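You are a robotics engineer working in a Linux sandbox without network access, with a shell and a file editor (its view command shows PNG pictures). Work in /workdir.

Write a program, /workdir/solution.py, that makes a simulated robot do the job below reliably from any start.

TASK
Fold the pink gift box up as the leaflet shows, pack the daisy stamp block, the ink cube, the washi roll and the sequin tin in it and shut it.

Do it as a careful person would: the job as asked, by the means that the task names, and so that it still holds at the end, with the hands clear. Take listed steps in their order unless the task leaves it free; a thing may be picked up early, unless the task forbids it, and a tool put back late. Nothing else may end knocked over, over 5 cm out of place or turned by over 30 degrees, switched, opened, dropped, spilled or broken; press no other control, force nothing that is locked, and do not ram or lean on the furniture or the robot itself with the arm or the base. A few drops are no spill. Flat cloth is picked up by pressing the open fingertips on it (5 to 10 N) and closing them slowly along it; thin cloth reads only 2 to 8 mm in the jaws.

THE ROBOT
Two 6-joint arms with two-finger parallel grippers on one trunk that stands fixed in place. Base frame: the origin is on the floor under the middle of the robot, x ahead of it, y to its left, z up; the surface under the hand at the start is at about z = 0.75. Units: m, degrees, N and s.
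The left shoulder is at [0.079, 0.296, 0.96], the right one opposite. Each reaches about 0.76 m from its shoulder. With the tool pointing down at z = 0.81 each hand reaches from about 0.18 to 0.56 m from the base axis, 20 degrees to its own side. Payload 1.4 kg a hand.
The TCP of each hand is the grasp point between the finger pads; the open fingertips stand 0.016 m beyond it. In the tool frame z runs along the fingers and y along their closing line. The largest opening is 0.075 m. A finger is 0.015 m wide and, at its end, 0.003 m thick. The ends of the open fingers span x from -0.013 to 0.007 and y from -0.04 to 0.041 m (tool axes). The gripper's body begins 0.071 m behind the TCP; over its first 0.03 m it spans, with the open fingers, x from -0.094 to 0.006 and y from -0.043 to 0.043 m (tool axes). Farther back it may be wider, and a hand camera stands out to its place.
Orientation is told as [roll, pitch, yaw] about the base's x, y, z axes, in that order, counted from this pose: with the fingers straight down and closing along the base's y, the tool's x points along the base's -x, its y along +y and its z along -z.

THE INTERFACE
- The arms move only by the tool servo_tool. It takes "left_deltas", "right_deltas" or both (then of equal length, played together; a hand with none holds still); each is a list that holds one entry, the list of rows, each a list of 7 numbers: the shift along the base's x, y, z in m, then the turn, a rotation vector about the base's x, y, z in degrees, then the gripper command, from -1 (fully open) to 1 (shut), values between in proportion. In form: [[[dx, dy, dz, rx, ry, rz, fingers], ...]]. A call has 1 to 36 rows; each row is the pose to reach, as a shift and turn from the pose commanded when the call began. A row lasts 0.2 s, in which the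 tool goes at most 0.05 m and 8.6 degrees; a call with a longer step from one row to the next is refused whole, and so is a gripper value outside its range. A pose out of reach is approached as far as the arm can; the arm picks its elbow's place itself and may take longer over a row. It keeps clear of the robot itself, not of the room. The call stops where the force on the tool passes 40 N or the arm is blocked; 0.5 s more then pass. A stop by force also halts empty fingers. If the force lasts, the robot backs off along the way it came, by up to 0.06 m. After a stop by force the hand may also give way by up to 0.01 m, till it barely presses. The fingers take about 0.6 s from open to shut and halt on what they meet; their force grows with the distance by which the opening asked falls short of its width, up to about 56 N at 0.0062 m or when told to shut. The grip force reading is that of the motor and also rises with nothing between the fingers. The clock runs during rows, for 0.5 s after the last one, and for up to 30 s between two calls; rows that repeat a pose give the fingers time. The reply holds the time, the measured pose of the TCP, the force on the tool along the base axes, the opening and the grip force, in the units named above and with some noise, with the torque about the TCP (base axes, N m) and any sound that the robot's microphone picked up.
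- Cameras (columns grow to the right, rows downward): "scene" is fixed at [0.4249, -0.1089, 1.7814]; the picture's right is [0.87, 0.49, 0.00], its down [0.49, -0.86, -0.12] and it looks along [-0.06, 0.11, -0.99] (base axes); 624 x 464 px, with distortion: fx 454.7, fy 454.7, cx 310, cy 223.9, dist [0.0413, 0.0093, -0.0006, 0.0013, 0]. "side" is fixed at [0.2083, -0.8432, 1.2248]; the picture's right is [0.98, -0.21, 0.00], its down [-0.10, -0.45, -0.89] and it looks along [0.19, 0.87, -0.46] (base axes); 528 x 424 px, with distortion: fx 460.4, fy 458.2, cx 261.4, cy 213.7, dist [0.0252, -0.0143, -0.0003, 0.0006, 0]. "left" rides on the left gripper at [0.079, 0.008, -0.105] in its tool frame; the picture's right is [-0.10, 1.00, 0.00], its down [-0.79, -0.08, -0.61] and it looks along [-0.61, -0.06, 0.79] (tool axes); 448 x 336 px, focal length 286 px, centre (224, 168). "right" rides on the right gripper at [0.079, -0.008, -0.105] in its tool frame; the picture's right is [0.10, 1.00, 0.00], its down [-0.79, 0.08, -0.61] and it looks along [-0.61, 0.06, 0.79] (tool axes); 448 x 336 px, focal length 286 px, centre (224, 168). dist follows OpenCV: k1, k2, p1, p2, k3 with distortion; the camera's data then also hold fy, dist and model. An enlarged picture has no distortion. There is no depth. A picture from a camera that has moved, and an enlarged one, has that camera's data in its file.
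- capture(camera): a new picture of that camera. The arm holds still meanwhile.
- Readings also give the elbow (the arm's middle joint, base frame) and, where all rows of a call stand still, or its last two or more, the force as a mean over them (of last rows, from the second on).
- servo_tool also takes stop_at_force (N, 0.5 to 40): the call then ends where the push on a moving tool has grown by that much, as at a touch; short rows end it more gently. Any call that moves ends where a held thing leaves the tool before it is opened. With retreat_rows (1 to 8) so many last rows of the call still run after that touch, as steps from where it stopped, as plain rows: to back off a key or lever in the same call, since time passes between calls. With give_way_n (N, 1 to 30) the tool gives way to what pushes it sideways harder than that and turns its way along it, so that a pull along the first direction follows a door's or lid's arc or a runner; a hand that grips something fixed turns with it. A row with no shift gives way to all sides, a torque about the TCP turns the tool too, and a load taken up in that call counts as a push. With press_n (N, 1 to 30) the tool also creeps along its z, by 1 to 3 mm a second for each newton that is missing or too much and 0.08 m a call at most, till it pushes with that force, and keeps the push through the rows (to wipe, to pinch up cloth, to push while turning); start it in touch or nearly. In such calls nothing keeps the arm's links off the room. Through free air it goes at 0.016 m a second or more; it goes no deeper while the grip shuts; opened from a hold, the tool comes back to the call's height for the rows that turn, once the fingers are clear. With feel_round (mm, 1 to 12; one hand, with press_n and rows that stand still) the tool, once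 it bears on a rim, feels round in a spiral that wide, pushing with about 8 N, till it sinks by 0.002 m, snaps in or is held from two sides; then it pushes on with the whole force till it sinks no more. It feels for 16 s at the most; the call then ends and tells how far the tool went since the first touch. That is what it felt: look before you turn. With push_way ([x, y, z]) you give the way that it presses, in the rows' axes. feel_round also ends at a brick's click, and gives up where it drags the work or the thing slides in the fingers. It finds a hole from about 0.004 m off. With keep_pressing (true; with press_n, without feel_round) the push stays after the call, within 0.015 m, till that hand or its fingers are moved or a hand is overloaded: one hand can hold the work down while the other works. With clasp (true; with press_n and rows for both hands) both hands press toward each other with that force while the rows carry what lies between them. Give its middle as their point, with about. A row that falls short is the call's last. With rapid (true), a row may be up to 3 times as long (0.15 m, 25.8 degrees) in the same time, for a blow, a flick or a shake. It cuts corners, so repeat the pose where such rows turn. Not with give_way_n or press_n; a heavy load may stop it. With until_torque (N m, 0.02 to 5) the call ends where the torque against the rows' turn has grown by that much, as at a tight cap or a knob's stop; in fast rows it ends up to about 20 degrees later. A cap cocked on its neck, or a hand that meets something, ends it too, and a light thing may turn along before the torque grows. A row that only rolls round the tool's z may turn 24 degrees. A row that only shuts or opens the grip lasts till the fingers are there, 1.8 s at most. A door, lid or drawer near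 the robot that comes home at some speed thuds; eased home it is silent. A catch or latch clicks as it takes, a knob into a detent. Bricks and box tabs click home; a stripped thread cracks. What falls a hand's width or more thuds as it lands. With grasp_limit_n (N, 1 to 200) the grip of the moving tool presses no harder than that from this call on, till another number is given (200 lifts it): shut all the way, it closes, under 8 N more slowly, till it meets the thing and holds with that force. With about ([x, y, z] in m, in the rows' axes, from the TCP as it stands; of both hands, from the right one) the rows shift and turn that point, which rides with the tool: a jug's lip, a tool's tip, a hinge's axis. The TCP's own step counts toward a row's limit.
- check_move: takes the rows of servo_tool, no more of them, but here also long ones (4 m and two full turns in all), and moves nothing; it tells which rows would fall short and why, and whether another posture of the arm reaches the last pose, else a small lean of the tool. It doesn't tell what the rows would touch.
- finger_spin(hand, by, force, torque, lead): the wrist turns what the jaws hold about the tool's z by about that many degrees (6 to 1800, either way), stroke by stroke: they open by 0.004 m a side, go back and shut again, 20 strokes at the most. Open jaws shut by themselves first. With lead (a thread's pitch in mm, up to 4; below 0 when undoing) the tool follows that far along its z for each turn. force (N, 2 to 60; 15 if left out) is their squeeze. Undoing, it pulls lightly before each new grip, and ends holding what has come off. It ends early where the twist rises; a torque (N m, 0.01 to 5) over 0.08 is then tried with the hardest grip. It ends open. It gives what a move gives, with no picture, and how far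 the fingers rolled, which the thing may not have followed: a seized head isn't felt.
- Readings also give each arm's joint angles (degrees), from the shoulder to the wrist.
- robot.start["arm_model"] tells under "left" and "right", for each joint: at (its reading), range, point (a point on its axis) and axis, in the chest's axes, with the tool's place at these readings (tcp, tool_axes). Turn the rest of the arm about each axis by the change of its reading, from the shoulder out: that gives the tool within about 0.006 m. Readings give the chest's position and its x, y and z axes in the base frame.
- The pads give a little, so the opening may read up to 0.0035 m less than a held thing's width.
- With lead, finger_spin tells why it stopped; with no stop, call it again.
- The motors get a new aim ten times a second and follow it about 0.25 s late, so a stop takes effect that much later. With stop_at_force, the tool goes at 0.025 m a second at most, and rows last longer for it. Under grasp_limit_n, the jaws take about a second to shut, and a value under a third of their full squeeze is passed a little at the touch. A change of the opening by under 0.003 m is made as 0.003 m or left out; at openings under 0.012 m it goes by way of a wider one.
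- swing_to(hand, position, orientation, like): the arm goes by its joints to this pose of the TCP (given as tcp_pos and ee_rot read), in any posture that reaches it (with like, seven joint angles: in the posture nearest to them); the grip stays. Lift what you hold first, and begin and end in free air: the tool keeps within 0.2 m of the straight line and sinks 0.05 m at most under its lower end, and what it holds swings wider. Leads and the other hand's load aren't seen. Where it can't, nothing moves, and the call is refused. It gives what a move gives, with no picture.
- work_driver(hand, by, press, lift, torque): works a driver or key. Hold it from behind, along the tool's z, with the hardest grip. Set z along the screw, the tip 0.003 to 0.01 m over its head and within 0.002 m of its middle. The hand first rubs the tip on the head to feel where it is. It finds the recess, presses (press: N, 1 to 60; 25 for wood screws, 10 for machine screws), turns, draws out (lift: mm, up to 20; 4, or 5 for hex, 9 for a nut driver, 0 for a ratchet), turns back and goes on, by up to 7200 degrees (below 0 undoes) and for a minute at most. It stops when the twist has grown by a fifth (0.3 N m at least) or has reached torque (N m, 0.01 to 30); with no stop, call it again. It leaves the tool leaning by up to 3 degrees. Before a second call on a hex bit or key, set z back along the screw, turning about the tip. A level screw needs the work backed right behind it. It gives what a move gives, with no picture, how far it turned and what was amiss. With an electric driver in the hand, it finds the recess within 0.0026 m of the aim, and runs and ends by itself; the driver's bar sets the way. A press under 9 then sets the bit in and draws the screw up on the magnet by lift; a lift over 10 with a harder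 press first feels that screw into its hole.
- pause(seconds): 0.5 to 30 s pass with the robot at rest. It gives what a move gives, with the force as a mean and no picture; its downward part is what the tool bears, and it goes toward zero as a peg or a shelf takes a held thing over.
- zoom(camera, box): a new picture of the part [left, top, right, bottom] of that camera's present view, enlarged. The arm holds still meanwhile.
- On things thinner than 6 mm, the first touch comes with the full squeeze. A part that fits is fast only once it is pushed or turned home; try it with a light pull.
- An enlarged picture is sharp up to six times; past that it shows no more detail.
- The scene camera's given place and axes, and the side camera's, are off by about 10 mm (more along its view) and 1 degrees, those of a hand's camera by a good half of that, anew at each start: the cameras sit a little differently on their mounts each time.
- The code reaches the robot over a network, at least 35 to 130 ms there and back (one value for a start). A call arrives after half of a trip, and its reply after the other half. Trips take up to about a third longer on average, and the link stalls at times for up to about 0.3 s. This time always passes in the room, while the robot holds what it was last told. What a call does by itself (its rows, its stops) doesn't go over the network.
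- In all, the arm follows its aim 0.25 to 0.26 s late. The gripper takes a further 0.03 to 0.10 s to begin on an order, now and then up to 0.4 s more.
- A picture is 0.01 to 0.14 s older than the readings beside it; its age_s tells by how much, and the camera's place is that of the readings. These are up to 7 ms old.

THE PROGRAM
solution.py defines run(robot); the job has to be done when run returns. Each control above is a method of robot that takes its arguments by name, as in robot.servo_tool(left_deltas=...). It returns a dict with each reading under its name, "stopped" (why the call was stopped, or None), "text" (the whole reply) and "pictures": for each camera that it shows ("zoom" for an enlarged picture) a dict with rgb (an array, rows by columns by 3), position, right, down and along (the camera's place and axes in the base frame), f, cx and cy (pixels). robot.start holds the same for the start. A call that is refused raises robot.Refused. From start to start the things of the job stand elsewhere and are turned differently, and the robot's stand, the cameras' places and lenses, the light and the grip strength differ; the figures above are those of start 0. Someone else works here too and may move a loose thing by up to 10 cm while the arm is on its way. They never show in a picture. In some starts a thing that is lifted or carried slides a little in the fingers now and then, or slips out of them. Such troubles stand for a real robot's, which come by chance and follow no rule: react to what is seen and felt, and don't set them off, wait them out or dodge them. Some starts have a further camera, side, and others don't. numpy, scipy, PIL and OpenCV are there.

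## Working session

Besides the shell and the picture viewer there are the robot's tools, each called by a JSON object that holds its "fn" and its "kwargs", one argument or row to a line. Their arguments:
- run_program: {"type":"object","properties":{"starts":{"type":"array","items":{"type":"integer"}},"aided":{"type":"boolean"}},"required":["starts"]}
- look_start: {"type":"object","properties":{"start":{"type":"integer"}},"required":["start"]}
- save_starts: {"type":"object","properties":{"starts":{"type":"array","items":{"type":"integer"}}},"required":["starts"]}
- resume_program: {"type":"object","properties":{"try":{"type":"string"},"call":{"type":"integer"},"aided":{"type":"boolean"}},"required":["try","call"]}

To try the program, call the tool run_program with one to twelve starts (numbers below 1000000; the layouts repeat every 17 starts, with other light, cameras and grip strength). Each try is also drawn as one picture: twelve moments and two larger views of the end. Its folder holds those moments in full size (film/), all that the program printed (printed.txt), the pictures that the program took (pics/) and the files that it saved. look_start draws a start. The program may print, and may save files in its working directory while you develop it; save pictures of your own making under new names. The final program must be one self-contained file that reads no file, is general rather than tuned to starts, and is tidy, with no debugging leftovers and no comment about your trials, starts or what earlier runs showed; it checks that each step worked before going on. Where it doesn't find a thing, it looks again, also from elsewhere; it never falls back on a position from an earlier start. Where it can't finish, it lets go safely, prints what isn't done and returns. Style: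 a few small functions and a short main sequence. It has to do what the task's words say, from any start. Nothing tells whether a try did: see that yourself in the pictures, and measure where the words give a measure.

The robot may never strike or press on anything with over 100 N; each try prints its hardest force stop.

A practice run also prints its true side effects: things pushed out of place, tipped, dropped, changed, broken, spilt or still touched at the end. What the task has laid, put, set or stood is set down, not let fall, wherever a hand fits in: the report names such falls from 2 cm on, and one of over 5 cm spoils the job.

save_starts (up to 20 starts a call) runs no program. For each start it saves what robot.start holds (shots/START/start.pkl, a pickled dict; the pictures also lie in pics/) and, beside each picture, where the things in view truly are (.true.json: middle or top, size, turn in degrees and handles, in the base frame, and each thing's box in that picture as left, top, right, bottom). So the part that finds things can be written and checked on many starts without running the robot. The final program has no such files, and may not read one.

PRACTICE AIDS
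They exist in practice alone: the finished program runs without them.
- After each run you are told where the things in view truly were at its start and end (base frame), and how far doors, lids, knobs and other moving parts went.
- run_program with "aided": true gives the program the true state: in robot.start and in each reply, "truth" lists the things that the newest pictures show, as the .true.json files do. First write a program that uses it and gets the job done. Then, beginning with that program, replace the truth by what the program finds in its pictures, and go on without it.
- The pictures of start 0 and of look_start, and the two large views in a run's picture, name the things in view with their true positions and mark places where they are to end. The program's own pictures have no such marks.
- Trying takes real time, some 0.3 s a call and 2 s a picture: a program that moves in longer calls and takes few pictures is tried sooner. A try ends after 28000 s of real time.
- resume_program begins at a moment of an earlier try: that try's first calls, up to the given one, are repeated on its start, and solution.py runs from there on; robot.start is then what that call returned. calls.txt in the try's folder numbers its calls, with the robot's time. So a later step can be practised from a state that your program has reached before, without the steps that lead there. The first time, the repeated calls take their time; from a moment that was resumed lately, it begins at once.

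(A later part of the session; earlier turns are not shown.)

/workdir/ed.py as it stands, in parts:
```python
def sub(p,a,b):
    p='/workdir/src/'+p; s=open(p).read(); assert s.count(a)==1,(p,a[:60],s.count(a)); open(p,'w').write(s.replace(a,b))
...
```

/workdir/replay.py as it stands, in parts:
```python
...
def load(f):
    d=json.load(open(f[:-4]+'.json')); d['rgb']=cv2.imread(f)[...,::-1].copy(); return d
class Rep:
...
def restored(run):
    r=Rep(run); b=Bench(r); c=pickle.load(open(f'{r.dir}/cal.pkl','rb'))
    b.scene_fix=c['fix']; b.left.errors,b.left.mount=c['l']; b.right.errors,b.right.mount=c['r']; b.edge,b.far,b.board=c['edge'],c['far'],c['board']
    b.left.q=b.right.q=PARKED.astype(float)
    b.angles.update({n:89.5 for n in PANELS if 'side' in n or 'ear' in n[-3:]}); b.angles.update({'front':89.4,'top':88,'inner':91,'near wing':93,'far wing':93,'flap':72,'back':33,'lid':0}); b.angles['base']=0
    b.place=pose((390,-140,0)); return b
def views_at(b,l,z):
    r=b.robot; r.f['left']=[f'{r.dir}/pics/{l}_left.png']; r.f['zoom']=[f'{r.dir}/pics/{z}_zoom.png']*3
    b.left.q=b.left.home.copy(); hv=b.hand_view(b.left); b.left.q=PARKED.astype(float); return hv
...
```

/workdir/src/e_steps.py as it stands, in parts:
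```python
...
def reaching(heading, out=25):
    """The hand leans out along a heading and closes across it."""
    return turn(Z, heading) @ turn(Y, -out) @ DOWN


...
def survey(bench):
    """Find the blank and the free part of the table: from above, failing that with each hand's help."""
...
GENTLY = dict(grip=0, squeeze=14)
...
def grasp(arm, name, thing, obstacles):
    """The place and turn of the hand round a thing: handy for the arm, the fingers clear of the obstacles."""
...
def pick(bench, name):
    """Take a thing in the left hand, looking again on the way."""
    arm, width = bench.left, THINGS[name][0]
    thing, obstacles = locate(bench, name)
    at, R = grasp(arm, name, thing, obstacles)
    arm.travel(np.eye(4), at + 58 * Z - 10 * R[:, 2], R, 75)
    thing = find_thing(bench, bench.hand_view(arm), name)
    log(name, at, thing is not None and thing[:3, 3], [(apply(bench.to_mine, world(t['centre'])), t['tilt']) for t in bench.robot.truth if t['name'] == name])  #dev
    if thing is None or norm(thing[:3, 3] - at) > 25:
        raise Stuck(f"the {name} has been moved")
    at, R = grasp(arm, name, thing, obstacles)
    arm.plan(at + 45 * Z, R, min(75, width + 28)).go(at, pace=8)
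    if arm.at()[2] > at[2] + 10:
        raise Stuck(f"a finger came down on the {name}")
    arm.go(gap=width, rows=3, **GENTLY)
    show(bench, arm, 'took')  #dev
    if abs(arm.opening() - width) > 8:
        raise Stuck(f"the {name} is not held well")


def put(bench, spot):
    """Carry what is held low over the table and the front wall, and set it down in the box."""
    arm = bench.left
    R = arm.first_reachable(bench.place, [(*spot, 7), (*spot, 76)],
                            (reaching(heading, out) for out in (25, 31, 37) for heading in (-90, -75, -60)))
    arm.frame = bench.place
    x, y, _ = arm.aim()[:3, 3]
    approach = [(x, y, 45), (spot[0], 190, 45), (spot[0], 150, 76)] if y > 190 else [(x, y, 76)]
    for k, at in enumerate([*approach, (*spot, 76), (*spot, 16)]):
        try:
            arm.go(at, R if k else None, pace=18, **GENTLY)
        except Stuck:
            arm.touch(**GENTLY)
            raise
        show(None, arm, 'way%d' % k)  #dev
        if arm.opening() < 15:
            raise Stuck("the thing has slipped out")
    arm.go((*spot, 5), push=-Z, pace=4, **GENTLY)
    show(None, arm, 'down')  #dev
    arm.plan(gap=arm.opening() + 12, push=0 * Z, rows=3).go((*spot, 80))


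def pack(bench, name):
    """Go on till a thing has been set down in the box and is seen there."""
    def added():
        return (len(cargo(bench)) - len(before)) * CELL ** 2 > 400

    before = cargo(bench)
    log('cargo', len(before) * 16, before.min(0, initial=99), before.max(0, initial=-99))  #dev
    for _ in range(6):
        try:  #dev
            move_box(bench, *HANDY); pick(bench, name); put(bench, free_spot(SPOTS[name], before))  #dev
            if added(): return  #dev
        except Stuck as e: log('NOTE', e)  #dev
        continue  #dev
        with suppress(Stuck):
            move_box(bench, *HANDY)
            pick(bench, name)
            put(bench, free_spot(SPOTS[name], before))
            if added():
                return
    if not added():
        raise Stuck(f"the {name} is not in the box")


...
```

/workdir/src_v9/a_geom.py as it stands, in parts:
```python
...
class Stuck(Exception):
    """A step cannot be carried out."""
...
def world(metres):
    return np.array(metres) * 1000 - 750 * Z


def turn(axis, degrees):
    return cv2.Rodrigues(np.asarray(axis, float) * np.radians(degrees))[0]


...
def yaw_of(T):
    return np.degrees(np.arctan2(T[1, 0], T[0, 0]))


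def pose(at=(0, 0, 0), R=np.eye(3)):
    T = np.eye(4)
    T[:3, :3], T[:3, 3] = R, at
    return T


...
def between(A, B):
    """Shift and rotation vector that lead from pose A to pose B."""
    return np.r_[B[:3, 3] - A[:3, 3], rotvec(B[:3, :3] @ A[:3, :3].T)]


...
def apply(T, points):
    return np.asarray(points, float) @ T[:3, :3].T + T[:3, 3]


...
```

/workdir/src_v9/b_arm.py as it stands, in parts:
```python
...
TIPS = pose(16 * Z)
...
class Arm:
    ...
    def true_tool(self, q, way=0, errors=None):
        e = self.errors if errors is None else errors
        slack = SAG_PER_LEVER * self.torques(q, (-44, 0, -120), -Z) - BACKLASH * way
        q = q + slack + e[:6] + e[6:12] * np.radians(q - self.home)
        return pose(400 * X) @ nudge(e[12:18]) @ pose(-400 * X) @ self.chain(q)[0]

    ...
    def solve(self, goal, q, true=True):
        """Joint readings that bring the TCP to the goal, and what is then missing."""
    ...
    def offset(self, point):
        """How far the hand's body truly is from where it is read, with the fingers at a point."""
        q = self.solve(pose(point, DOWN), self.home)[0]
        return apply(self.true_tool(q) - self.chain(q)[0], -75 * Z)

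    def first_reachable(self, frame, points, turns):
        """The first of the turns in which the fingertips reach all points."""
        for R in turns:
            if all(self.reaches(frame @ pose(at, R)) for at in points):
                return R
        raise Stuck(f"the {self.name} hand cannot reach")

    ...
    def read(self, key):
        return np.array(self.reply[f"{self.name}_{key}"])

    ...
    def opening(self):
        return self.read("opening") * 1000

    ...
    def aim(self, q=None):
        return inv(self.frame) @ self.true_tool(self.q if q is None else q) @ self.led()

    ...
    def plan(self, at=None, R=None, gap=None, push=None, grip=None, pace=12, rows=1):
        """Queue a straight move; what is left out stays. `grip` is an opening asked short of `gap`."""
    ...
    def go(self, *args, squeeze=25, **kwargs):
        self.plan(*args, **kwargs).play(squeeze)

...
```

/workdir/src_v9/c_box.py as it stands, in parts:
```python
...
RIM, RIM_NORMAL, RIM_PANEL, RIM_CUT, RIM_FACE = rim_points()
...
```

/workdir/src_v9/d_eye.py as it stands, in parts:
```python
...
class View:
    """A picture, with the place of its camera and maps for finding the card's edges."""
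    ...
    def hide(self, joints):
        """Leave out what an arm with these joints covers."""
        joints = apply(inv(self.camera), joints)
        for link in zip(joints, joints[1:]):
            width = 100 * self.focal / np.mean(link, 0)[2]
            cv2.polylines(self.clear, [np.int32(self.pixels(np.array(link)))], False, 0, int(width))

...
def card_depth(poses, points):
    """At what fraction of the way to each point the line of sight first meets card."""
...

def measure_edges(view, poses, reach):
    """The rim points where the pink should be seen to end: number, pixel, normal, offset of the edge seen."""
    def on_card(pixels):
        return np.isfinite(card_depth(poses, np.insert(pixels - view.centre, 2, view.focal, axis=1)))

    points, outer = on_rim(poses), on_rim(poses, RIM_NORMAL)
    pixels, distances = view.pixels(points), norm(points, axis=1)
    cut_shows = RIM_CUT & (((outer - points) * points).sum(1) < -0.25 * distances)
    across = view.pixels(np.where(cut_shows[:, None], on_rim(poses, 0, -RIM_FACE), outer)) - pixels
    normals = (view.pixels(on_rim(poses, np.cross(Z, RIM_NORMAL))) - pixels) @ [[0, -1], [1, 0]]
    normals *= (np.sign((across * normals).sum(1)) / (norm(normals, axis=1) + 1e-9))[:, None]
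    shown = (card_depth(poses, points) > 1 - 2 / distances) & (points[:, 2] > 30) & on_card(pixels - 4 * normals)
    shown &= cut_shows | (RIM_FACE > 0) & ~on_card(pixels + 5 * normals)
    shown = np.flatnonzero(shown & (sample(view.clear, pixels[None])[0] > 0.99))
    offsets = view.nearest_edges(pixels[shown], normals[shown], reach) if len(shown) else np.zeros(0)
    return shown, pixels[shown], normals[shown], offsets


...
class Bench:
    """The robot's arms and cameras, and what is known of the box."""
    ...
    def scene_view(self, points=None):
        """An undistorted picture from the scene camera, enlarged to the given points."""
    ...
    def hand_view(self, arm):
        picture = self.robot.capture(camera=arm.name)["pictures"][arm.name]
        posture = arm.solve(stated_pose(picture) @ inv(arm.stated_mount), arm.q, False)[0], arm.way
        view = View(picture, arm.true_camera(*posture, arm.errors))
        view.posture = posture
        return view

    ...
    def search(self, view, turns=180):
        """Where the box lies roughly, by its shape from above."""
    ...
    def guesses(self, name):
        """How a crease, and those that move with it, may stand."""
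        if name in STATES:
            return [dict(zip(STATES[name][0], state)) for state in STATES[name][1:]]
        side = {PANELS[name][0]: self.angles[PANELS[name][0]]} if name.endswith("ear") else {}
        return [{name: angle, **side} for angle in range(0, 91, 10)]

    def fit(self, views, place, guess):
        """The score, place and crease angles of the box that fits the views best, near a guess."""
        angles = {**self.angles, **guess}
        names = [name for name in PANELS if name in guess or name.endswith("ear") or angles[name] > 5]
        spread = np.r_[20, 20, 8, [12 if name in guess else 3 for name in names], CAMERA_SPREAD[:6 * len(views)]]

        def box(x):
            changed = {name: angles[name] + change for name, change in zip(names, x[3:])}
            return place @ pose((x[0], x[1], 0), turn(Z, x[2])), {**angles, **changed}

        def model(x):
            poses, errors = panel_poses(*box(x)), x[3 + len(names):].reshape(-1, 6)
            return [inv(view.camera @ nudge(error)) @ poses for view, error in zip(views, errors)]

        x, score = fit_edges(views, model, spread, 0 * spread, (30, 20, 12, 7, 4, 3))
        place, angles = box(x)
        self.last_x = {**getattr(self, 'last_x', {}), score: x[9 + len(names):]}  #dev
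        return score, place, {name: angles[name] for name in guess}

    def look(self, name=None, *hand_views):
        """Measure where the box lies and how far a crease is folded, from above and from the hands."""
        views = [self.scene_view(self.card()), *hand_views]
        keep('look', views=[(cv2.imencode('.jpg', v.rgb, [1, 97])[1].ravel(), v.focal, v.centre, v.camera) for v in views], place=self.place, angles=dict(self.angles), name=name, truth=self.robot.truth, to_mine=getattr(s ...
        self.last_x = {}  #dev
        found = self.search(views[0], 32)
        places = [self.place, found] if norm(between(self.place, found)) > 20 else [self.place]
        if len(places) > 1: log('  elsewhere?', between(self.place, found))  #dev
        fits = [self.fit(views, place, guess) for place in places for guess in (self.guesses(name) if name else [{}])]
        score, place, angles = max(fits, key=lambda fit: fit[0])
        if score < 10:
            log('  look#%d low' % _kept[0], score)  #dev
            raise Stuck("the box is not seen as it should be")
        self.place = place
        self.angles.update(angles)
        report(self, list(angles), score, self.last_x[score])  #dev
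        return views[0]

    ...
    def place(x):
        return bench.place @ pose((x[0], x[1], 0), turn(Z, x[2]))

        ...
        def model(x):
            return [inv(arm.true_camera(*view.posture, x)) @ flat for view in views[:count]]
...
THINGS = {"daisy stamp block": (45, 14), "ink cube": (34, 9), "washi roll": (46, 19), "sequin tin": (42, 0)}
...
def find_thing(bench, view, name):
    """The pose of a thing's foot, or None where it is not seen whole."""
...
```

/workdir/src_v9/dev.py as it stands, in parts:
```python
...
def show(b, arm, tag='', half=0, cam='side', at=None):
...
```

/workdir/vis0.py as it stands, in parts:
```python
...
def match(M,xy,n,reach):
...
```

{"fn": "resume_program", "kwargs": {
  "try": "124_start112",
  "call": 688,
  "aided": true
}}

```text
start 112: the program ran to its end; ended at 1588 s after 2 calls; force stops 0; side effects: kit ink is still touched; picture: runs/127_start112/film.png
truly, at the start (base frame, m): pink gift box middle [0.477, -0.131, 0.751], turned 176.0 degrees; daisy stamp block middle [0.346, 0.18, 0.768], turned 109.0 degrees; pink gift box inside top [0.477, -0.133, 0.753], turned 176.0 degrees; ink cube middle [0.326, 0.258, 0.768], turned 99.0 degrees; washi roll middle [0.433, 0.203, 0.768], turned -75.0 degrees; sequin tin middle [0.413, 0.281, 0.767], turned 115.0 degrees; pink gift box right side middle [0.357, -0.123, 0.751], turned to 0.0 degrees (shut 90.0, open 0.0); pink gift box right front ear middle [0.365, -0.011, 0.751], turned to -0.0 degrees (shut 90.0, open 0.0); order board middle [0.38, 0.231, 0.754], turned 105.0 degrees; pink gift box right back ear middle [0.349, -0.233, 0.751], turned to 0.0 degrees (shut 90.0, open 0.0); pink gift box front wall middle [0.485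, -0.021, 0.751], turned to -0.0 degrees (shut 90.0, open 0.0); pink gift box wall top middle [0.487, 0.006, 0.751], turned to -0.0 degrees (shut 90.0, open 0.0); pink gift box inner wall middle [0.489, 0.033, 0.751], turned to 0.0 degrees (shut 90.0, open 0.0); pink gift box back wall middle [0.469, -0.242, 0.751], turned to -0.0 degrees (shut 90.0, open 0.0); pink gift box right lid wing middle [0.351, -0.342, 0.751], turned to 0.0 degrees (shut 90.0, open 0.0); pink gift box left side middle [0.597, -0.14, 0.751], turned to 0.0 degrees (shut 90.0, open 0.0)
truly, at the end (base frame, m): pink gift box middle [0.362, -0.25, 0.751], turned 166.0 degrees; daisy stamp block middle [0.322, -0.263, 0.763], turned 77.0 degrees; pink gift box inside top [0.361, -0.251, 0.753], turned 166.0 degrees; ink cube middle [0.423, -0.167, 0.815], turned 15.0 degrees; washi roll middle [0.435, 0.203, 0.768], turned -75.0 degrees; sequin tin middle [0.415, 0.28, 0.767], turned 115.0 degrees; pink gift box wall top middle [0.382, -0.168, 0.8], turned to 80.2 degrees (shut 90.0, open 0.0); pink gift box inner wall middle [0.381, -0.172, 0.777], turned to 98.9 degrees (shut 90.0, open 0.0); pink gift box front wall middle [0.383, -0.165, 0.776], turned to 89.5 degrees (shut 90.0, open 0.0); pink gift box left side middle [0.456, -0.273, 0.776], turned to 89.9 degrees (shut 90.0, open 0.0); pink gift box lid flap middle [0.3, -0.503, 0.882], turned to 73.4 degrees (shut 90.0, open 0.0); pink gift box right side middle [0.268, -0.226, 0.776], turned to 88.7 degrees (shut 90.0, open 0.0); pink gift box left back ear middle [0.409, -0.348, 0.776], turned to 88.0 degrees (shut 90.0, open 0.0); pink gift box right lid wing middle [0.228, -0.412, 0.837], turned to 93.0 degrees (shut 90.0, open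 0.0); pink gift box right back ear middle [0.274, -0.313, 0.776], turned to 90.4 degrees (shut 90.0, open 0.0); pink gift box lid middle [0.315, -0.441, 0.82], turned to -0.5 degrees (shut 90.0, open 0.0)
truly, parts that move: pink gift box right side turns from 90 (shut) to 0 (open) degrees: 0 at the start, 0 to 88.7 on the way, 88.7 at the end; pink gift box right front ear turns from 90 (shut) to 0 (open) degrees: -0 at the start, -0 to -0 on the way, -0 at the end; pink gift box right back ear turns from 90 (shut) to 0 (open) degrees: 0 at the start, 0 to 90.4 on the way, 90.4 at the end; pink gift box front wall turns from 90 (shut) to 0 (open) degrees: -0 at the start, -0 to 89.5 on the way, 89.5 at the end; pink gift box wall top turns from 90 (shut) to 0 (open) degrees: -0 at the start, -0 to 80.2 on the way, 80.2 at the end; pink gift box inner wall turns from 90 (shut) to 0 (open) degrees: 0 at the start, 0 to 98.9 on the way, 98.9 at the end; pink gift box back wall turns from 90 (shut) to 0 (open) degrees: -0 at the start, -0 to 32.2 on the way, 32.2 at the end; pink gift box right lid wing turns from 90 (shut) to 0 (open) degrees: 0 at the start, 0 to 93 on the way, 93 at the end
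{'time': 1587.4, 'left_tcp_pos': [0.4192, -0.1801, 0.8514], 'left_opening': 0.0334, 'left_ft_force': [-2.0, 2.7, -0.2], 'stopped': None}
[('pink gift box', [0.362, -0.25, 0.751], 166.0), ('ink cube', [0.425, -0.169, 0.816], 15.0)]
```

```bash
cd /workdir && cp solution_final_v1.py solution.py
```

```text
(no output)
```

```bash
cd /workdir && ls runs/126_start112/pics runs/127_start112/pics | grep png | tr '\n' ' '; python3 - <<'E'
import cv2,glob,numpy as np
ims=[]
for r in ('126','127'):
    f=sorted(glob.glob(f'/workdir/runs/{r}_start112/pics/*_left.png'))[-1]; ims.append(cv2.resize(cv2.imread(f),None,fx=1.6,fy=1.6))
cv2.imwrite('/workdir/v1.png',np.hstack(ims))
E
grep -h "^took\|^way2\|^down" runs/123_start*/log.txt | cut -c1-70 | head -24
```

```text
747_scene.png 748_left.png 749_scene.png 750_left.png took l [479 145   9] e [-2 -1 -2] F [ 0 -1  3] Ty0.1 o44/13 box [-1 -1
way2 l [-37 149  76] e [ 1 -1  0] F [-3  2  0] Ty-0.0 o44/14 box [-1 -
down l [-40 -37  11] e [-2  1  6] F [-2  3  6] Ty-0.0 o45/13 box [ 0 -
took l [543  78  10] e [ 0 -2 -1] F [1 1 4] Ty0.1 o34/11 box [ 0 -2  0
way2 l [ 39 151  70] e [-3  1 -6] F [ 0  0 -1] Ty-0.0 o34/11 box [ 0 -
down l [ 40 -35  11] e [-2 -1  6] F [0 1 6] Ty-0.0 o34/12 box [ 0 -2  
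took l [409  89  10] e [-2 -1 -1] F [0 1 3] Ty0.1 o45/14 box [ 0 -1  0
way2 l [-38 149  77] e [ 0 -1  1] F [-3  1  0] Ty-0.0 o45/14 box [ 0 -
down l [-41  21  11] e [-3  1  6] F [0 1 8] Ty0.2 o45/14 box [ 0 -1  0
took l [467  25   7] e [-3  0 -4] F [0 0 3] Ty0.1 o46/13 box [ 0 -1  0
way2 l [33 22  9] e [-9  2 -7] F [0 0 0] Ty0.0 o46/13 box [ 0 -1  0  0
down l [36 19  7] e [-6 -1  2] F [0 0 4] Ty-0.0 o46/13 box [ 0 -1  0  
took l [646 142  10] e [ 0  1 -1] F [-2 -1  4] Ty0.0 o45/14 box [ 0 -1
way2 l [-35 147  77] e [ 3 -3  1] F [-2  1  0] Ty-0.0 o45/13 box [ 0 -
down l [-41 -37   8] e [-3  1  3] F [ 1 -1  8] Ty0.1 o45/14 box [ 1 -3
took l [594  76   9] e [-1 -1 -2] F [0 1 4] Ty0.1 o34/11 box [0 0 0 0 
way2 l [ 42 151  74] e [ 0  1 -2] F [-2  1  0] Ty-0.0 o34/11 box [0 0 
down l [ 39 -32   8] e [-3  2  3] F [0 0 7] Ty0.1 o34/11 box [0 0 0 0 
took l [581 198   9] e [-1  0 -2] F [-1  1  3] Ty0.0 o45/16 box [0 0 0
way2 l [-35 148  75] e [ 3 -2 -1] F [-2  2  0] Ty-0.0 o45/16 box [0 0 
down l [-41  23   8] e [-3  3  3] F [-1  3  6] Ty-0.0 o45/16 box [0 0 
took l [525 138  10] e [-3  0 -1] F [-2  1  4] Ty0.1 o46/13 box [ 0 -1
way2 l [ 43 149  75] e [ 1 -1 -1] F [-2  2  0] Ty-0.0 o46/13 box [ 0 -
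down l [38 25 12] e [-4  1  7] F [-1  2  6] Ty0.1 o46/12 box [ 0 -1  0
```

View /workdir/v1.png

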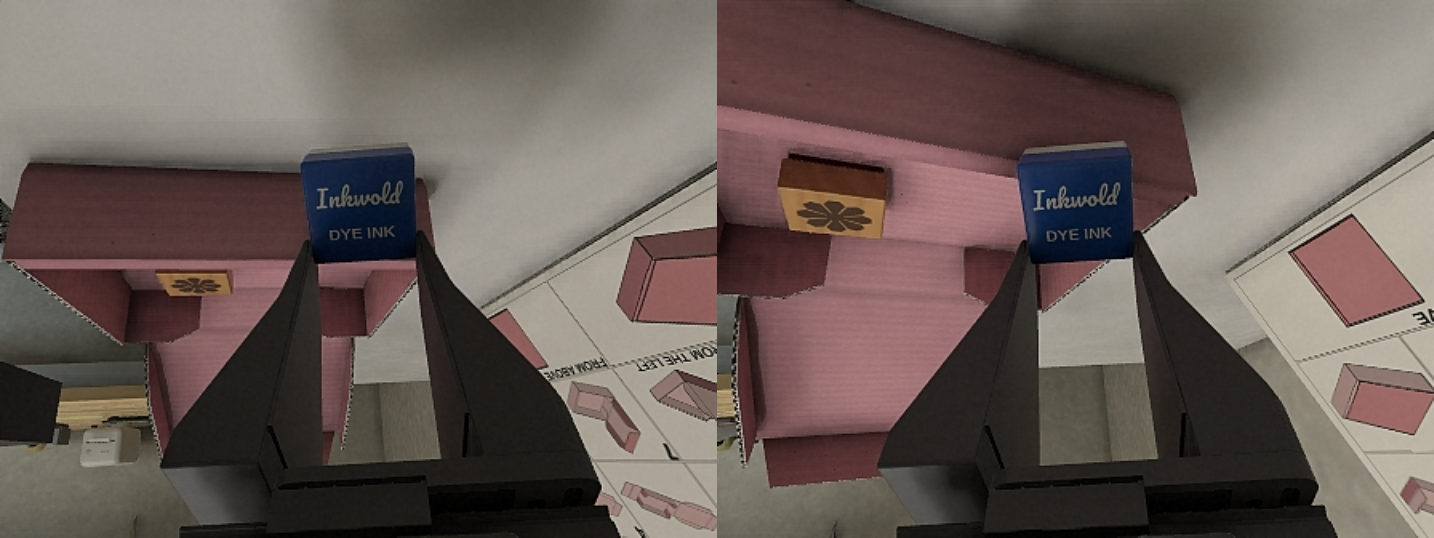

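```bash
cd /workdir && cat > t3.py <<'E'
exec(open('/workdir/replay.py').read())
b=restored('124_start112'); r=b.robot
r2=Rep('124_start112'); b2=Bench(r2); survey(b2)
tr={t['name']:t for t in (lambda d: d if isinstance(d,list) else d.get('things',d))(json.load(open('shots/112/pics/000_scene.true.json')))}
T=pose(world(tr['pink gift box']['centre'])*[1,1,0],turn(Z,tr['pink gift box']['yaw']-180)); to=b2.place@inv(T)
for name,l,z in (('daisy stamp block',723,721),('ink cube',739,737)):
    hv=views_at(b,l,z); sv=b.scene_view()
    print(name,'true',apply(to,world(tr[name]['centre'])).round(1),'scene',find_thing(b,sv,name)[:3,3].round(1),'hand',find_thing(b,hv,name)[:3,3].round(1),yaw_of(find_thing(b,hv,name)))
    print('tips',(b.left.true_tool(hv.posture[0])@TIPS)[:3,3].round(1),hv.posture[0].round())
    thing=find_thing(b,hv,name); at,R=grasp(b.left,name,thing,np.array([[0,0,0.]])); print(at,R[:,2], b.left.solve(pose(at,R)@inv(TIPS),b.left.home), b.left.low,b.left.high)
print(b.left.errors.round(1), np.round(b.left.offset((330,250,10))))
E
OMP_NUM_THREADS=1 python3 - < t3.py
```

```text
daisy stamp block true [363.3 171.7  18. ] scene [363.7 170.2   9. ] hand [365.  166.5   9. ] 16.699243545532227
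tips [358.8 174.8  77.1] [ 16.   7. 132.  25.  67. -51.]
[365.01539158 166.52286102  11.        ] [ 0.12143846 -0.40479488 -0.90630779] (array([ 17.44539337,  19.7956322 , 135.3075508 ,   8.0725366 ,
        67.38430326, -51.66712333]), np.float64(0.0037069539319654196)) [-148.  -88.   38.  -88.    2. -118.] [173. 118. 175.  88. 178. 118.]
ink cube true [344.1 249.9  18. ] scene [344.9 247.    9. ] hand [352.6 250.8   9. ] 7.125016689300537
tips [335.9 248.4  75.2] [ 12.  -6. 146.  16.  98.  24.]
[352.62806748 250.76687117  11.        ] [ 0.41935475  0.05241935 -0.90630779] (array([ 10.18136839,  11.39336383, 149.74088962,  -6.5740815 ,
        95.23221314,  17.19328824]), np.float64(0.0034863508047472333)) [-148.  -88.   38.  -88.    2. -118.] [173. 118. 175.  88. 178. 118.]
[  0.4   0.1   0.8   0.7   2.   -0.2  -0.3  -0.1   0.1   0.5   0.8   0.1
  23.1 -10.9   9.6   0.4  -0.4  -0.7   0.1  -0.1   0.3  -0.2  -0.1   0.1] [18. -8.  6.]
```

```bash
cd /workdir && cat > t4.py <<'E'
exec(open('/workdir/replay.py').read())
import re
rows=[]
for d in sorted(glob.glob('/workdir/runs/12[123]_start*')):
    L=open(d+'/log.txt').read().split('\n')
    for i,l in enumerate(L):
        name=next((n for n in THINGS if l.startswith(n)),None)
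        if not name or 'False' in l: continue
        v=[float(x) for x in re.findall(r'-?\d+\.?\d*',l)]
        if len(v)<9: continue
        sc,hd,tr=np.array(v[:2]),np.array(v[3:5]),np.array(v[6:8])
        nxt=L[i+1:i+14]; took=next((x for x in nxt if x.startswith('took')),None); k=next((j for j,x in enumerate(nxt) if x.startswith('down')),None)
        if k is None or took is None: continue
        dn=[int(x) for x in re.findall(r'-?\d+',nxt[k])[:6]]; tk=[int(x) for x in re.findall(r'-?\d+',took)[:9]]
        lk=next((re.search(r'look#(\d+)',x) for x in nxt[k:] if 'look#' in x),None)
        if not lk: continue
        try: T={t['name']:t for t in pickle.load(open(f'{d}/look_{int(lk[1]):03d}.pkl','rb'))['truth']}
        except Exception: continue
        if name not in T: continue
        B=pose(world(T['pink gift box']['centre']),turn(Z,T['pink gift box']['yaw']-180)); p=apply(inv(B),world(T[name]['centre']))
        u=tr-[79,296]; u/=norm(u)
        rows.append((d.split('start')[-1],name[:3],*(p[:2]-dn[:2]),(hd-tr)@u,(sc-tr)@u,tk[5],tk[8],dn[2]))
import itertools
for s,g in itertools.groupby(rows,lambda r:r[0]):
    print(s.ljust(3),' | '.join('%s y%3.0f h%3.0f s%3.0f z%2d d%2d'%(r[1],r[3],r[4],r[5],r[6],r[8]) for r in g))
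A=np.array([r[2:] for r in rows],float); print(A.mean(0).round(1),A.std(0).round(1)); print(np.corrcoef(A.T).round(2))
E
OMP_NUM_THREADS=1 python3 - < t4.py
```

```text
44  dai y  4 h  1 s  1 z 3 d 6 | ink y 11 h  4 s  1 z 3 d 6 | was y  7 h  3 s  1 z 2 d 7 | seq y  8 h  2 s  1 z 3 d 5
55  dai y  0 h -2 s -2 z-1 d 7 | ink y  3 h -4 s -3 z-1 d 7 | was y  3 h  1 s -2 z 0 d 7 | seq y  2 h -1 s -2 z-1 d 6
57  dai y  5 h  2 s  1 z 3 d 7 | ink y  3 h  1 s  0 z 2 d10 | was y  5 h  2 s  0 z 1 d 7 | seq y  4 h  2 s  1 z 1 d 7
61  dai y  5 h  2 s  0 z 4 d 5 | ink y 12 h  8 s  1 z 6 d 6 | was y 11 h  5 s  1 z 3 d 7 | seq y 11 h  7 s  1 z 4 d 4
65  dai y  4 h -5 s -2 z-2 d11 | ink y  8 h -1 s -0 z-2 d 5 | was y 13 h  2 s -2 z 0 d 8 | seq y 13 h  4 s -1 z 1 d 5
66  dai y  6 h  3 s  0 z 3 d 7 | ink y  9 h  4 s  3 z 3 d 9 | was y 10 h  7 s -2 z 4 d 7 | seq y 10 h  7 s -1 z 4 d 6
67  dai y  0 h  2 s  4 z 0 d 7 | ink y  3 h  0 s  3 z-1 d10 | was y  3 h  5 s  3 z 1 d 7 | seq y  3 h  3 s  4 z 0 d 7
68  dai y -0 h -7 s -2 z-1 d 6 | ink y  4 h -4 s -2 z 0 d 9 | was y  4 h -5 s -3 z 0 d 6 | seq y  4 h -3 s -2 z 1 d 5 | seq y  4 h -3 s -2 z 0 d 5
69  dai y  5 h  2 s  1 z 1 d 7 | ink y  2 h  2 s  1 z 1 d 8 | was y  5 h  3 s  0 z 2 d 7 | seq y  8 h  2 s  0 z 2 d 7
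70  dai y 14 h -5 s -2 z 1 d24 | ink y  5 h -3 s -2 z 2 d 8 | was y  6 h -3 s -2 z 1 d 5 | seq y  4 h -6 s -3 z 2 d12
72  dai y  3 h-10 s -3 z 2 d 7 | dai y  3 h -9 s -2 z 1 d 7 | ink y  3 h-11 s -3 z 0 d 7 | was y  2 h -8 s -3 z 1 d 6 | seq y  4 h -8 s -2 z 0 d 6
63  dai y  3 h  3 s  1 z 1 d 5 | dai y  3 h  3 s  0 z 0 d 5 | ink y  3 h  4 s -1 z 1 d 7 | was y  2 h  2 s  0 z-1 d 5 | seq y  3 h  2 s  0 z-1 d 5
73  dai y  4 h -2 s  3 z-1 d10 | ink y  1 h -0 s  3 z-2 d10 | was y  5 h  0 s  3 z-1 d 9 | seq y  5 h  0 s  3 z-1 d 8
75  dai y  5 h -2 s -3 z 2 d 6 | ink y  8 h -1 s -2 z 1 d 6 | was y  7 h  0 s -2 z 3 d10 | seq y  8 h  2 s -1 z 3 d 6
76  dai y  4 h  0 s  0 z 1 d 4 | ink y  5 h  2 s -0 z 1 d 5 | was y  9 h  3 s -2 z 1 d 5 | seq y  8 h -5 s-27 z 1 d 4 | seq y  8 h  2 s -1 z 1 d 4
77  dai y  1 h -1 s  2 z-2 d 4 | ink y  3 h -0 s  0 z-2 d 5 | was y  3 h  0 s  0 z-1 d 5 | seq y  5 h  0 s -0 z-1 d 4
78  dai y 11 h  3 s  1 z 6 d 6 | ink y 18 h  8 s  1 z 7 d 6 | was y 14 h  5 s  0 z 4 d 8 | seq y 14 h  6 s  0 z 5 d 6
79  dai y  6 h  3 s  3 z 0 d 8 | ink y  7 h  2 s  3 z 0 d10 | was y  7 h  4 s  4 z 0 d 8 | was y  7 h  3 s  3 z 0 d 8 | seq y  5 h  3 s  4 z 1 d 8
80  dai y  3 h  4 s  1 z 1 d 4 | ink y  6 h  4 s -0 z 1 d 6 | was y  3 h  2 s  0 z-1 d 5 | seq y  1 h  1 s -1 z-1 d 4
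81  dai y  2 h -2 s-13 z 3 d 6 | ink y  7 h  1 s -1 z 2 d 9 | was y 13 h  4 s -1 z 4 d 7 | seq y  7 h  3 s -0 z 2 d 6
85  dai y  0 h -6 s -2 z 0 d 5 | ink y  3 h -4 s -2 z 1 d 8 | was y  5 h -3 s -3 z 1 d 6 | seq y  5 h -2 s -3 z 1 d 5
88  dai y -1 h-13 s  1 z-3 d11 | ink y  4 h -3 s  1 z-2 d10 | was y -5 h-17 s  2 z-2 d11 | seq y  1 h-10 s  1 z-2 d10
105 dai y  0 h-12 s  1 z-2 d11 | ink y  7 h -1 s  1 z-1 d11 | was y -5 h-16 s  1 z-1 d11 | seq y  1 h -9 s  1 z-4 d 7
82  dai y  2 h -5 s -2 z-1 d 8 | ink y  5 h  0 s -1 z-2 d 8 | was y  6 h -3 s -2 z-2 d 8 | seq y  3 h -1 s -0 z-1 d12
83  dai y  7 h  3 s -0 z 1 d 6 | ink y  6 h  4 s  0 z 1 d 6 | was y 10 h  6 s  0 z 3 d 7 | seq y  7 h  2 s -4 z 2 d 5 | seq y  7 h  4 s  0 z 2 d 5
84  dai y  2 h  1 s  3 z 1 d 7 | ink y  4 h  2 s  3 z 1 d10 | was y  7 h  4 s  4 z 0 d 7 | seq y  5 h  4 s  5 z 1 d 7
86  dai y -2 h  2 s  1 z 1 d 9 | ink y  3 h  2 s  1 z 1 d11 | ink y  3 h  3 s  1 z 1 d11 | was y  1 h  3 s  1 z 1 d 7 | seq y  4 h  3 s  0 z 2 d 6
87  dai y  1 h -7 s -2 z 0 d10 | ink y  5 h -4 s -3 z 2 d21 | was y  6 h -6 s -3 z 0 d 7 | seq y  4 h -5 s -3 z 2 d 5
89  dai y  1 h -7 s -1 z 0 d 6 | ink y  6 h -9 s -2 z 0 d 9 | was y  2 h -4 s -1 z 0 d 6 | seq y  4 h -6 s -2 z 0 d 5
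91  dai y 11 h  3 s  1 z 3 d 8 | ink y  7 h  3 s  1 z 3 d10 | was y 11 h  4 s -1 z 2 d 7 | seq y  7 h  3 s  0 z 2 d 7
93  dai y  3 h -0 s -1 z 0 d 4 | ink y  8 h  3 s -1 z 1 d 5 | was y  9 h  4 s -1 z 2 d 4 | seq y 12 h  4 s -0 z 2 d 4
95  dai y 10 h  4 s  1 z 5 d 4 | ink y 15 h  8 s  1 z 7 d 4 | was y 17 h  7 s  1 z 6 d 6 | seq y 16 h  7 s  0 z 5 d 4
97  dai y  3 h  2 s  1 z 1 d 7 | ink y  3 h  2 s  0 z 1 d 8 | was y  3 h  3 s  1 z-1 d 6 | seq y  3 h  1 s  1 z-1 d 5
98  dai y  5 h  2 s -0 z 4 d 8 | ink y  5 h  1 s -0 z 2 d 8 | was y 12 h  4 s -2 z 4 d 6 | seq y  7 h  3 s -1 z 3 d 5
[ 1.1  5.5  0.1 -0.3  1.   5.   7.1] [2.2 4.  4.8 3.1 2.  2.1 2.7]
[[ 1.    0.31  0.28  0.15  0.29  0.31 -0.23]
 [ 0.31  1.    0.61 -0.02  0.7   0.61 -0.12]
 [ 0.28  0.61  1.    0.3   0.57  0.47 -0.32]
 [ 0.15 -0.02  0.3   1.   -0.05  0.    0.11]
 [ 0.29  0.7   0.57 -0.05  1.    0.8  -0.18]
 [ 0.31  0.61  0.47  0.    0.8   1.   -0.18]
 [-0.23 -0.12 -0.32  0.11 -0.18 -0.18  1.  ]]
```

```bash
cd /workdir && cp -r src src_v10 && python3 - <<'E'
exec(open('/workdir/ed.py').read())
sub('d_eye.py','''def measure_edges(view, poses, reach):
    """The rim points where the pink should be seen to end: number, pixel, normal, offset of the edge seen."""
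    def on_card(pixels):
        return np.isfinite(card_depth(poses, np.insert(pixels - view.centre, 2, view.focal, axis=1)))

''','''def on_card(view, poses, pixels):
    return np.isfinite(card_depth(poses, np.insert(pixels - view.centre, 2, view.focal, axis=1)))


def missing_card(view, poses):
    """How much card these poses put where the view shows none."""
    pixels = np.argwhere(((view.pink < 0.08) & (view.clear > 0))[4::8, 4::8])[:, ::-1] * 8 + 4.5
    return on_card(view, poses, pixels).sum()


def measure_edges(view, poses, reach):
    """The rim points where the pink should be seen to end: number, pixel, normal, offset of the edge seen."""
''')
sub('d_eye.py''','''    shown = (card_depth(poses, points) > 1 - 2 / distances) & (points[:, 2] > 30) & on_card(pixels - 4 * normals)
    shown &= cut_shows | (RIM_FACE > 0) & ~on_card(pixels + 5 * normals)
''','''    within, beyond = (on_card(view, poses, pixels + step * normals) for step in (-4, 5))
    shown = (card_depth(poses, points) > 1 - 2 / distances) & (points[:, 2] > 30) & within
    shown &= cut_shows | (RIM_FACE > 0) & ~beyond
''')
sub('d_eye.py','''        """The score, place and crease angles of the box that fits the views best, near a guess."""''',
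'''        """The box that fits the views best near a guess: its score, the card it lacks, its place and its creases."""''')
sub('d_eye.py','''        return score, place, {name: angles[name] for name in guess}''','''        return score, sum(map(missing_card, views, model(x))), place, {name: angles[name] for name in guess}''')
sub('d_eye.py','''        score, place, angles = max(fits, key=lambda fit: fit[0])''','''        score, _, place, angles = max(fits, key=lambda fit: fit[0] - 0.7 * fit[1])''')
E
cat > reg.py <<'E'
exec(open('/workdir/replay.py').read())
import re,os
from multiprocessing import Pool
def ta(truth):
    return {t['name'].replace('pink gift box ', '').replace('right', 'near').replace('left', 'far').replace('lid ', '').replace(' wall', '').replace('wall ', ''):t['now'] for t in truth if 'now' in t}
def loadlook(f):
    d=pickle.load(open(f,'rb')); views=[View(dict(rgb=cv2.imdecode(j,1),f=fo,cx=c[0],cy=c[1]),cam) for j,fo,c,cam in d['views']]
    for j in d.get('joints',[]): views[0].hide(j[1:4])
    b=Bench.__new__(Bench); b.place=d['place']; b.angles=d['angles']; return d,b,views
def job(f):
    d,b,views=loadlook(f); found=b.search(views[0],32); places=[b.place,found] if norm(between(b.place,found))>20 else [b.place]
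    return f,d['name'],ta(d['truth']),[b.fit(views,p,g) for p in places for g in (b.guesses(d['name']) if d['name'] else [{}])]
def pick_looks(pat,want):
    out=[]
    for d in sorted(glob.glob(pat)):
        if not os.path.exists(d+'/log.txt'): continue
        for l in open(d+'/log.txt'):
            m=re.match(r'  look#(\d+) .*\] (\w+) -?\d+\(',l) or re.match(r'  look#(\d+) .*None (\w+) -?\d+\(',l)
            if m and want(m[2]) and os.path.exists(f'{d}/look_{int(m[1]):03d}.pkl'): out.append(f'{d}/look_{int(m[1]):03d}.pkl')
    return out
E
cat > t5.py <<'E'
exec(open('/workdir/reg.py').read())
fs=pick_looks('/workdir/runs/1*_start*',lambda n:n=='lid'); print(len(fs))
with Pool(2) as p: R=p.map(job,fs)
pickle.dump(R,open('reg_lid.pkl','wb'))
for f,n,t,fits in R:
    tot=lambda x:x[3]['lid']+x[3]['back']
    shut=[x for x in fits if tot(x)>172]; op=[x for x in fits if tot(x)<=172]
    m=lambda L,w:max([x[0]-w*x[1] for x in L],default=-999)
    best=max(fits,key=lambda x:x[0]-.7*x[1]); old=max(fits,key=lambda x:x[0])
    print(f.split('/')[3][:3],f.split('/')[3][9:],'T',t.get('lid'),t.get('back'),'old %.0f new %.0f'%(tot(old),tot(best)),'sc %.0f'%best[0],'m %.0f->%.0f'%(m(shut,0)-m(op,0),m(shut,.7)-m(op,.7)))
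E
time OMP_NUM_THREADS=1 OPENBLAS_NUM_THREADS=1 python3 - < t5.py
```

```text
79
106 17 T 94.6 87.7 old 180 new 180 sc 76 m 35->132
106 18 T 94.3 88.0 old 181 new 181 sc 38 m 19->36
106 19 T 94.8 87.5 old 181 new 181 sc 58 m 27->97
106 21 T None 87.5 old 181 new 181 sc 68 m 40->120
106 22 T 94.8 87.5 old 180 new 180 sc 45 m 16->56
106 25 T 94.5 87.7 old 180 new 180 sc 54 m 26->73
106 31 T None 87.5 old 179 new 179 sc 21 m 14->121
106 32 T 87.3 86.9 old 174 new 174 sc 48 m 24->40
106 32 T 94.7 87.6 old 180 new 180 sc 44 m 8->130
108 27 T None 87.5 old 180 new 181 sc 69 m 35->99
108 34 T None 87.7 old 180 new 180 sc 77 m 22->25
108 36 T 94.5 87.5 old 181 new 181 sc 46 m 26->81
108 37 T 94.8 87.5 old 181 new 181 sc 61 m 41->116
108 38 T None 86.9 old 174 new 174 sc 13 m 36->100
108 38 T None 86.9 old 175 new 175 sc -8 m 20->105
108 38 T None 86.9 old 174 new 174 sc 5 m 31->131
108 39 T 94.8 87.5 old 179 new 179 sc 35 m 14->78
108 40 T 94.3 88.0 old 180 new 180 sc 44 m 24->72
108 41 T None 87.6 old 181 new 181 sc 65 m 43->116
108 42 T 94.8 87.5 old 181 new 181 sc 39 m 23->62
108 43 T 48.3 16.8 old 64 new 64 sc 78 m -51->-20
108 43 T 114.3 53.3 old 114 new 163 sc 5 m -1024->-980
108 43 T 53.4 17.9 old 56 new 180 sc -50 m -47->15
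111 46 T 94.8 87.5 old 179 new 179 sc 46 m 22->59
111 47 T None 87.7 old 181 new 181 sc 71 m 25->57
111 48 T 94.8 87.5 old 180 new 180 sc 26 m 14->99
111 49 T None 87.6 old 181 new 181 sc 72 m 35->107
111 50 T None 87.5 old 180 new 180 sc 69 m 31->100
111 51 T 0.0 None old 41 new 41 sc 100 m -80->-77
111 51 T None None old 175 new 175 sc 80 m 43->74
111 51 T None None old 175 new 176 sc 106 m 56->100
111 52 T 94.8 87.5 old 181 new 181 sc 48 m 20->101
111 53 T 94.8 87.5 old 180 new 180 sc 57 m 3->39
111 54 T None 87.5 old 181 new 181 sc 48 m 15->58
111 55 T -0.3 None old 41 new 39 sc 75 m -89->-64
111 55 T None None old 180 new 180 sc 56 m 23->95
111 62 T 94.7 87.7 old 180 new 180 sc 45 m 9->47
112 51 T None 87.9 old 181 new 181 sc 74 m 34->71
112 56 T 94.8 87.5 old 181 new 181 sc 61 m 15->43
112 58 T None 87.6 old 180 new 180 sc 44 m 13->62
112 59 T 94.8 87.5 old 180 new 180 sc 62 m 27->107
112 60 T 94.8 87.5 old 181 new 181 sc 39 m 17->64
112 64 T None 87.5 old 181 new 181 sc 61 m 26->67
112 71 T 94.8 87.5 old 181 new 181 sc 69 m 27->130
121 44 T None 87.6 old 180 new 180 sc 75 m 25->76
121 55 T None 87.5 old 180 new 180 sc 45 m 22->79
121 57 T 94.6 87.7 old 181 new 181 sc 52 m 21->58
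121 61 T None 87.8 old 181 new 181 sc 56 m 15->66
121 65 T 94.8 87.5 old 180 new 180 sc 48 m 37->97
121 66 T 94.7 87.6 old 180 new 180 sc 74 m 31->126
121 67 T None 87.5 old 180 new 180 sc 54 m 21->89
121 68 T 94.8 87.5 old 180 new 180 sc 46 m 16->39
121 69 T 94.4 87.9 old 180 new 180 sc 62 m 20->85
121 70 T 94.8 87.5 old 181 new 181 sc 58 m 22->60
121 72 T 93.0 87.4 old 180 new 180 sc 42 m 17->70
122 63 T 94.8 87.5 old 181 new 181 sc 37 m 12->75
122 73 T 94.8 87.5 old 181 new 181 sc 60 m 30->81
122 75 T None 87.7 old 181 new 181 sc 56 m 5->82
122 76 T 94.8 87.5 old 179 new 179 sc 65 m 8->103
122 77 T 94.8 87.5 old 181 new 181 sc 49 m 29->69
122 78 T None 87.5 old 180 new 180 sc 62 m 24->59
122 79 T 94.8 87.5 old 181 new 180 sc 54 m 25->86
122 80 T 94.8 87.5 old 180 new 180 sc 47 m 20->67
122 81 T None 87.5 old 180 new 180 sc 63 m 38->68
122 85 T 94.4 87.9 old 180 new 180 sc 62 m 38->76
122 88 T 94.8 87.5 old 181 new 181 sc 63 m 55->72
123 105 T None 87.5 old 181 new 181 sc 44 m 24->80
123 82 T 94.8 87.5 old 181 new 181 sc 52 m 26->68
123 83 T None 88.0 old 180 new 180 sc 61 m 16->152
123 84 T 94.8 87.5 old 181 new 181 sc 66 m 17->100
123 86 T None 87.5 old 179 new 179 sc 43 m 10->37
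123 87 T 94.8 87.6 old 180 new 180 sc 45 m 16->78
123 89 T None 87.5 old 180 new 180 sc 71 m 39->124
123 91 T 94.3 88.0 old 180 new 180 sc 37 m 12->48
123 93 T 94.8 87.5 old 180 new 180 sc 77 m 25->63
123 95 T None 86.6 old 172 new 172 sc 44 m 31->89
123 95 T None 88.0 old 180 new 180 sc 57 m 15->90
123 97 T 94.8 87.5 old 180 new 180 sc 82 m 33->140
123 98 T 94.8 87.5 old 180 new 180 sc 53 m 23->91
real	4m46.631s
user	9m24.583s
sys	0m0.432s
```

```bash
cd /workdir && cat > t6.py <<'E'
exec(open('/workdir/reg.py').read())
fs=pick_looks('/workdir/runs/12[123]_start*',lambda n:n!='lid'); print(len(fs)); fs=fs[::4]
with Pool(2) as p: R=p.map(job,fs,1)
k=0
for f,n,t,fits in R:
    best=max(fits,key=lambda x:x[0]-.7*x[1]); old=max(fits,key=lambda x:x[0])
    if max(abs(best[3][a]-old[3][a]) for a in old[3])>2.5:
        k+=1; print(f[14:],n,[(t.get(a),round(old[3][a]),round(best[3][a])) for a in old[3]],'sc %.0f/%d %.0f/%d'%(*old[:2],*best[:2]))
print(k,len(R))
E
(OMP_NUM_THREADS=1 OPENBLAS_NUM_THREADS=1 python3 - < t6.py > t6.out 2>&1 &) ; sleep 3; python3 - <<'E'
exec(open('/workdir/ed.py').read())
sub('e_steps.py','''    if arm.at()[2] > at[2] + 10:
        raise Stuck(f"a finger came down on the {name}")
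    arm.go(gap=width, rows=3, **GENTLY)
''','''    early = arm.at()[2] - at[2]
    log('early', round(early, 1))  #dev
    if early > 11:
        raise Stuck(f"a finger came down on the {name}")
    if early > 1:  # the hand is lower than it reckons, so its slanting view has put the thing too far out
        at = at + early * (Z - 1.7 * np.cross(R[:, 1], Z))
        arm.plan(at + 12 * Z).go(at, pace=6)
    arm.go(gap=width, rows=3, **GENTLY)
''')
s=open('/workdir/src/e_steps.py').read()
a=s.index('def put(bench, spot):'); b=s.index('def pack(bench, name):')
s=s[:a]+'''def haul(arm, way, R):
    """Lift what is held to the first point of a way and carry it along, turning it as it goes."""
    for k, at in enumerate(way):
        arm.go(at, R if k else None, pace=18, **GENTLY)
        show(None, arm, 'way%d' % k)  #dev
        if arm.opening() < 15:
            raise Stuck("the thing has slipped out")


def lower_into_box(bench, spot):
    """Carry what is held low over the table and the front wall, look again, and lower it to the box's floor."""
    arm = bench.left
    R = arm.first_reachable(bench.place, [(*spot, 7), (*spot, 76)],
                            (reaching(heading, out) for out in (25, 31, 37) for heading in (-90, -75, -60)))
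    x, y, _ = arm.aim()[:3, 3]
    approach = [(x, y, 45), (spot[0], 190, 45), (spot[0], 150, 76)] if y > 190 else [(x, y, 76)]
    haul(arm, [*approach, (*spot, 76)], R)
    with suppress(Stuck):
        bench.look(None, bench.hand_view(arm))
    log('shifted', between(arm.frame, bench.place)[[0, 1, 5]])  #dev
    if norm(between(arm.frame, bench.place)) > 15:
        raise Stuck("the box has been moved")
    haul(arm, [(*spot, 16)], R)
    arm.go((*spot, 5), push=-Z, pace=4, **GENTLY)
    show(None, arm, 'down')  #dev
    if arm.at()[2] > 32:
        raise Stuck("the thing does not reach the floor")


def put(bench, spot):
    """Set what is held down in the box, failing that where it was taken from."""
    arm = bench.left
    arm.frame = bench.place
    taken = arm.aim()
    try:
        lower_into_box(bench, spot)
    except Stuck:
        haul(arm, [(*arm.aim()[:2, 3], 100), (*taken[:2, 3], 100), (*taken[:2, 3], 30)], taken[:3, :3])
        arm.go(taken[:3, 3], push=-Z, pace=4, **GENTLY)
        raise
    arm.plan(gap=arm.opening() + 12, push=0 * Z, rows=3).go((*spot, 80))


'''+s[b:]
open('/workdir/src/e_steps.py','w').write(s)
E
sed -n '/^def pack(/,/^def pack_things/p' src/e_steps.py; grep -h "NOTE" runs/1[12]*_start*/log.txt | sort | uniq -c; grep -n "DOWN\b" src/a_geom.py
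```

```text
def pack(bench, name):
    """Go on till a thing has been set down in the box and is seen there."""
    def added():
        return (len(cargo(bench)) - len(before)) * CELL ** 2 > 400

    before = cargo(bench)
    log('cargo', len(before) * 16, before.min(0, initial=99), before.max(0, initial=-99))  #dev
    for _ in range(6):
        try:  #dev
            move_box(bench, *HANDY); pick(bench, name); put(bench, free_spot(SPOTS[name], before))  #dev
            if added(): return  #dev
        except Stuck as e: log('NOTE', e)  #dev
        continue  #dev
        with suppress(Stuck):
            move_box(bench, *HANDY)
            pick(bench, name)
            put(bench, free_spot(SPOTS[name], before))
            if added():
                return
    if not added():
        raise Stuck(f"the {name} is not in the box")


def pack_things(bench):
      1 NOTE a finger came down on the sequin tin
      1 NOTE not seen ink cube
      3 NOTE the daisy stamp block is not held well
      1 NOTE the ink cube is not held well
      1 NOTE the sequin tin has been moved
      2 NOTE the sequin tin is not held well
      2 NOTE the thing has slipped out
      1 NOTE the washi roll has been moved
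      1 NOTE the washi roll is not held well
18:DOWN = np.diag([-1.0, 1.0, -1.0])
```

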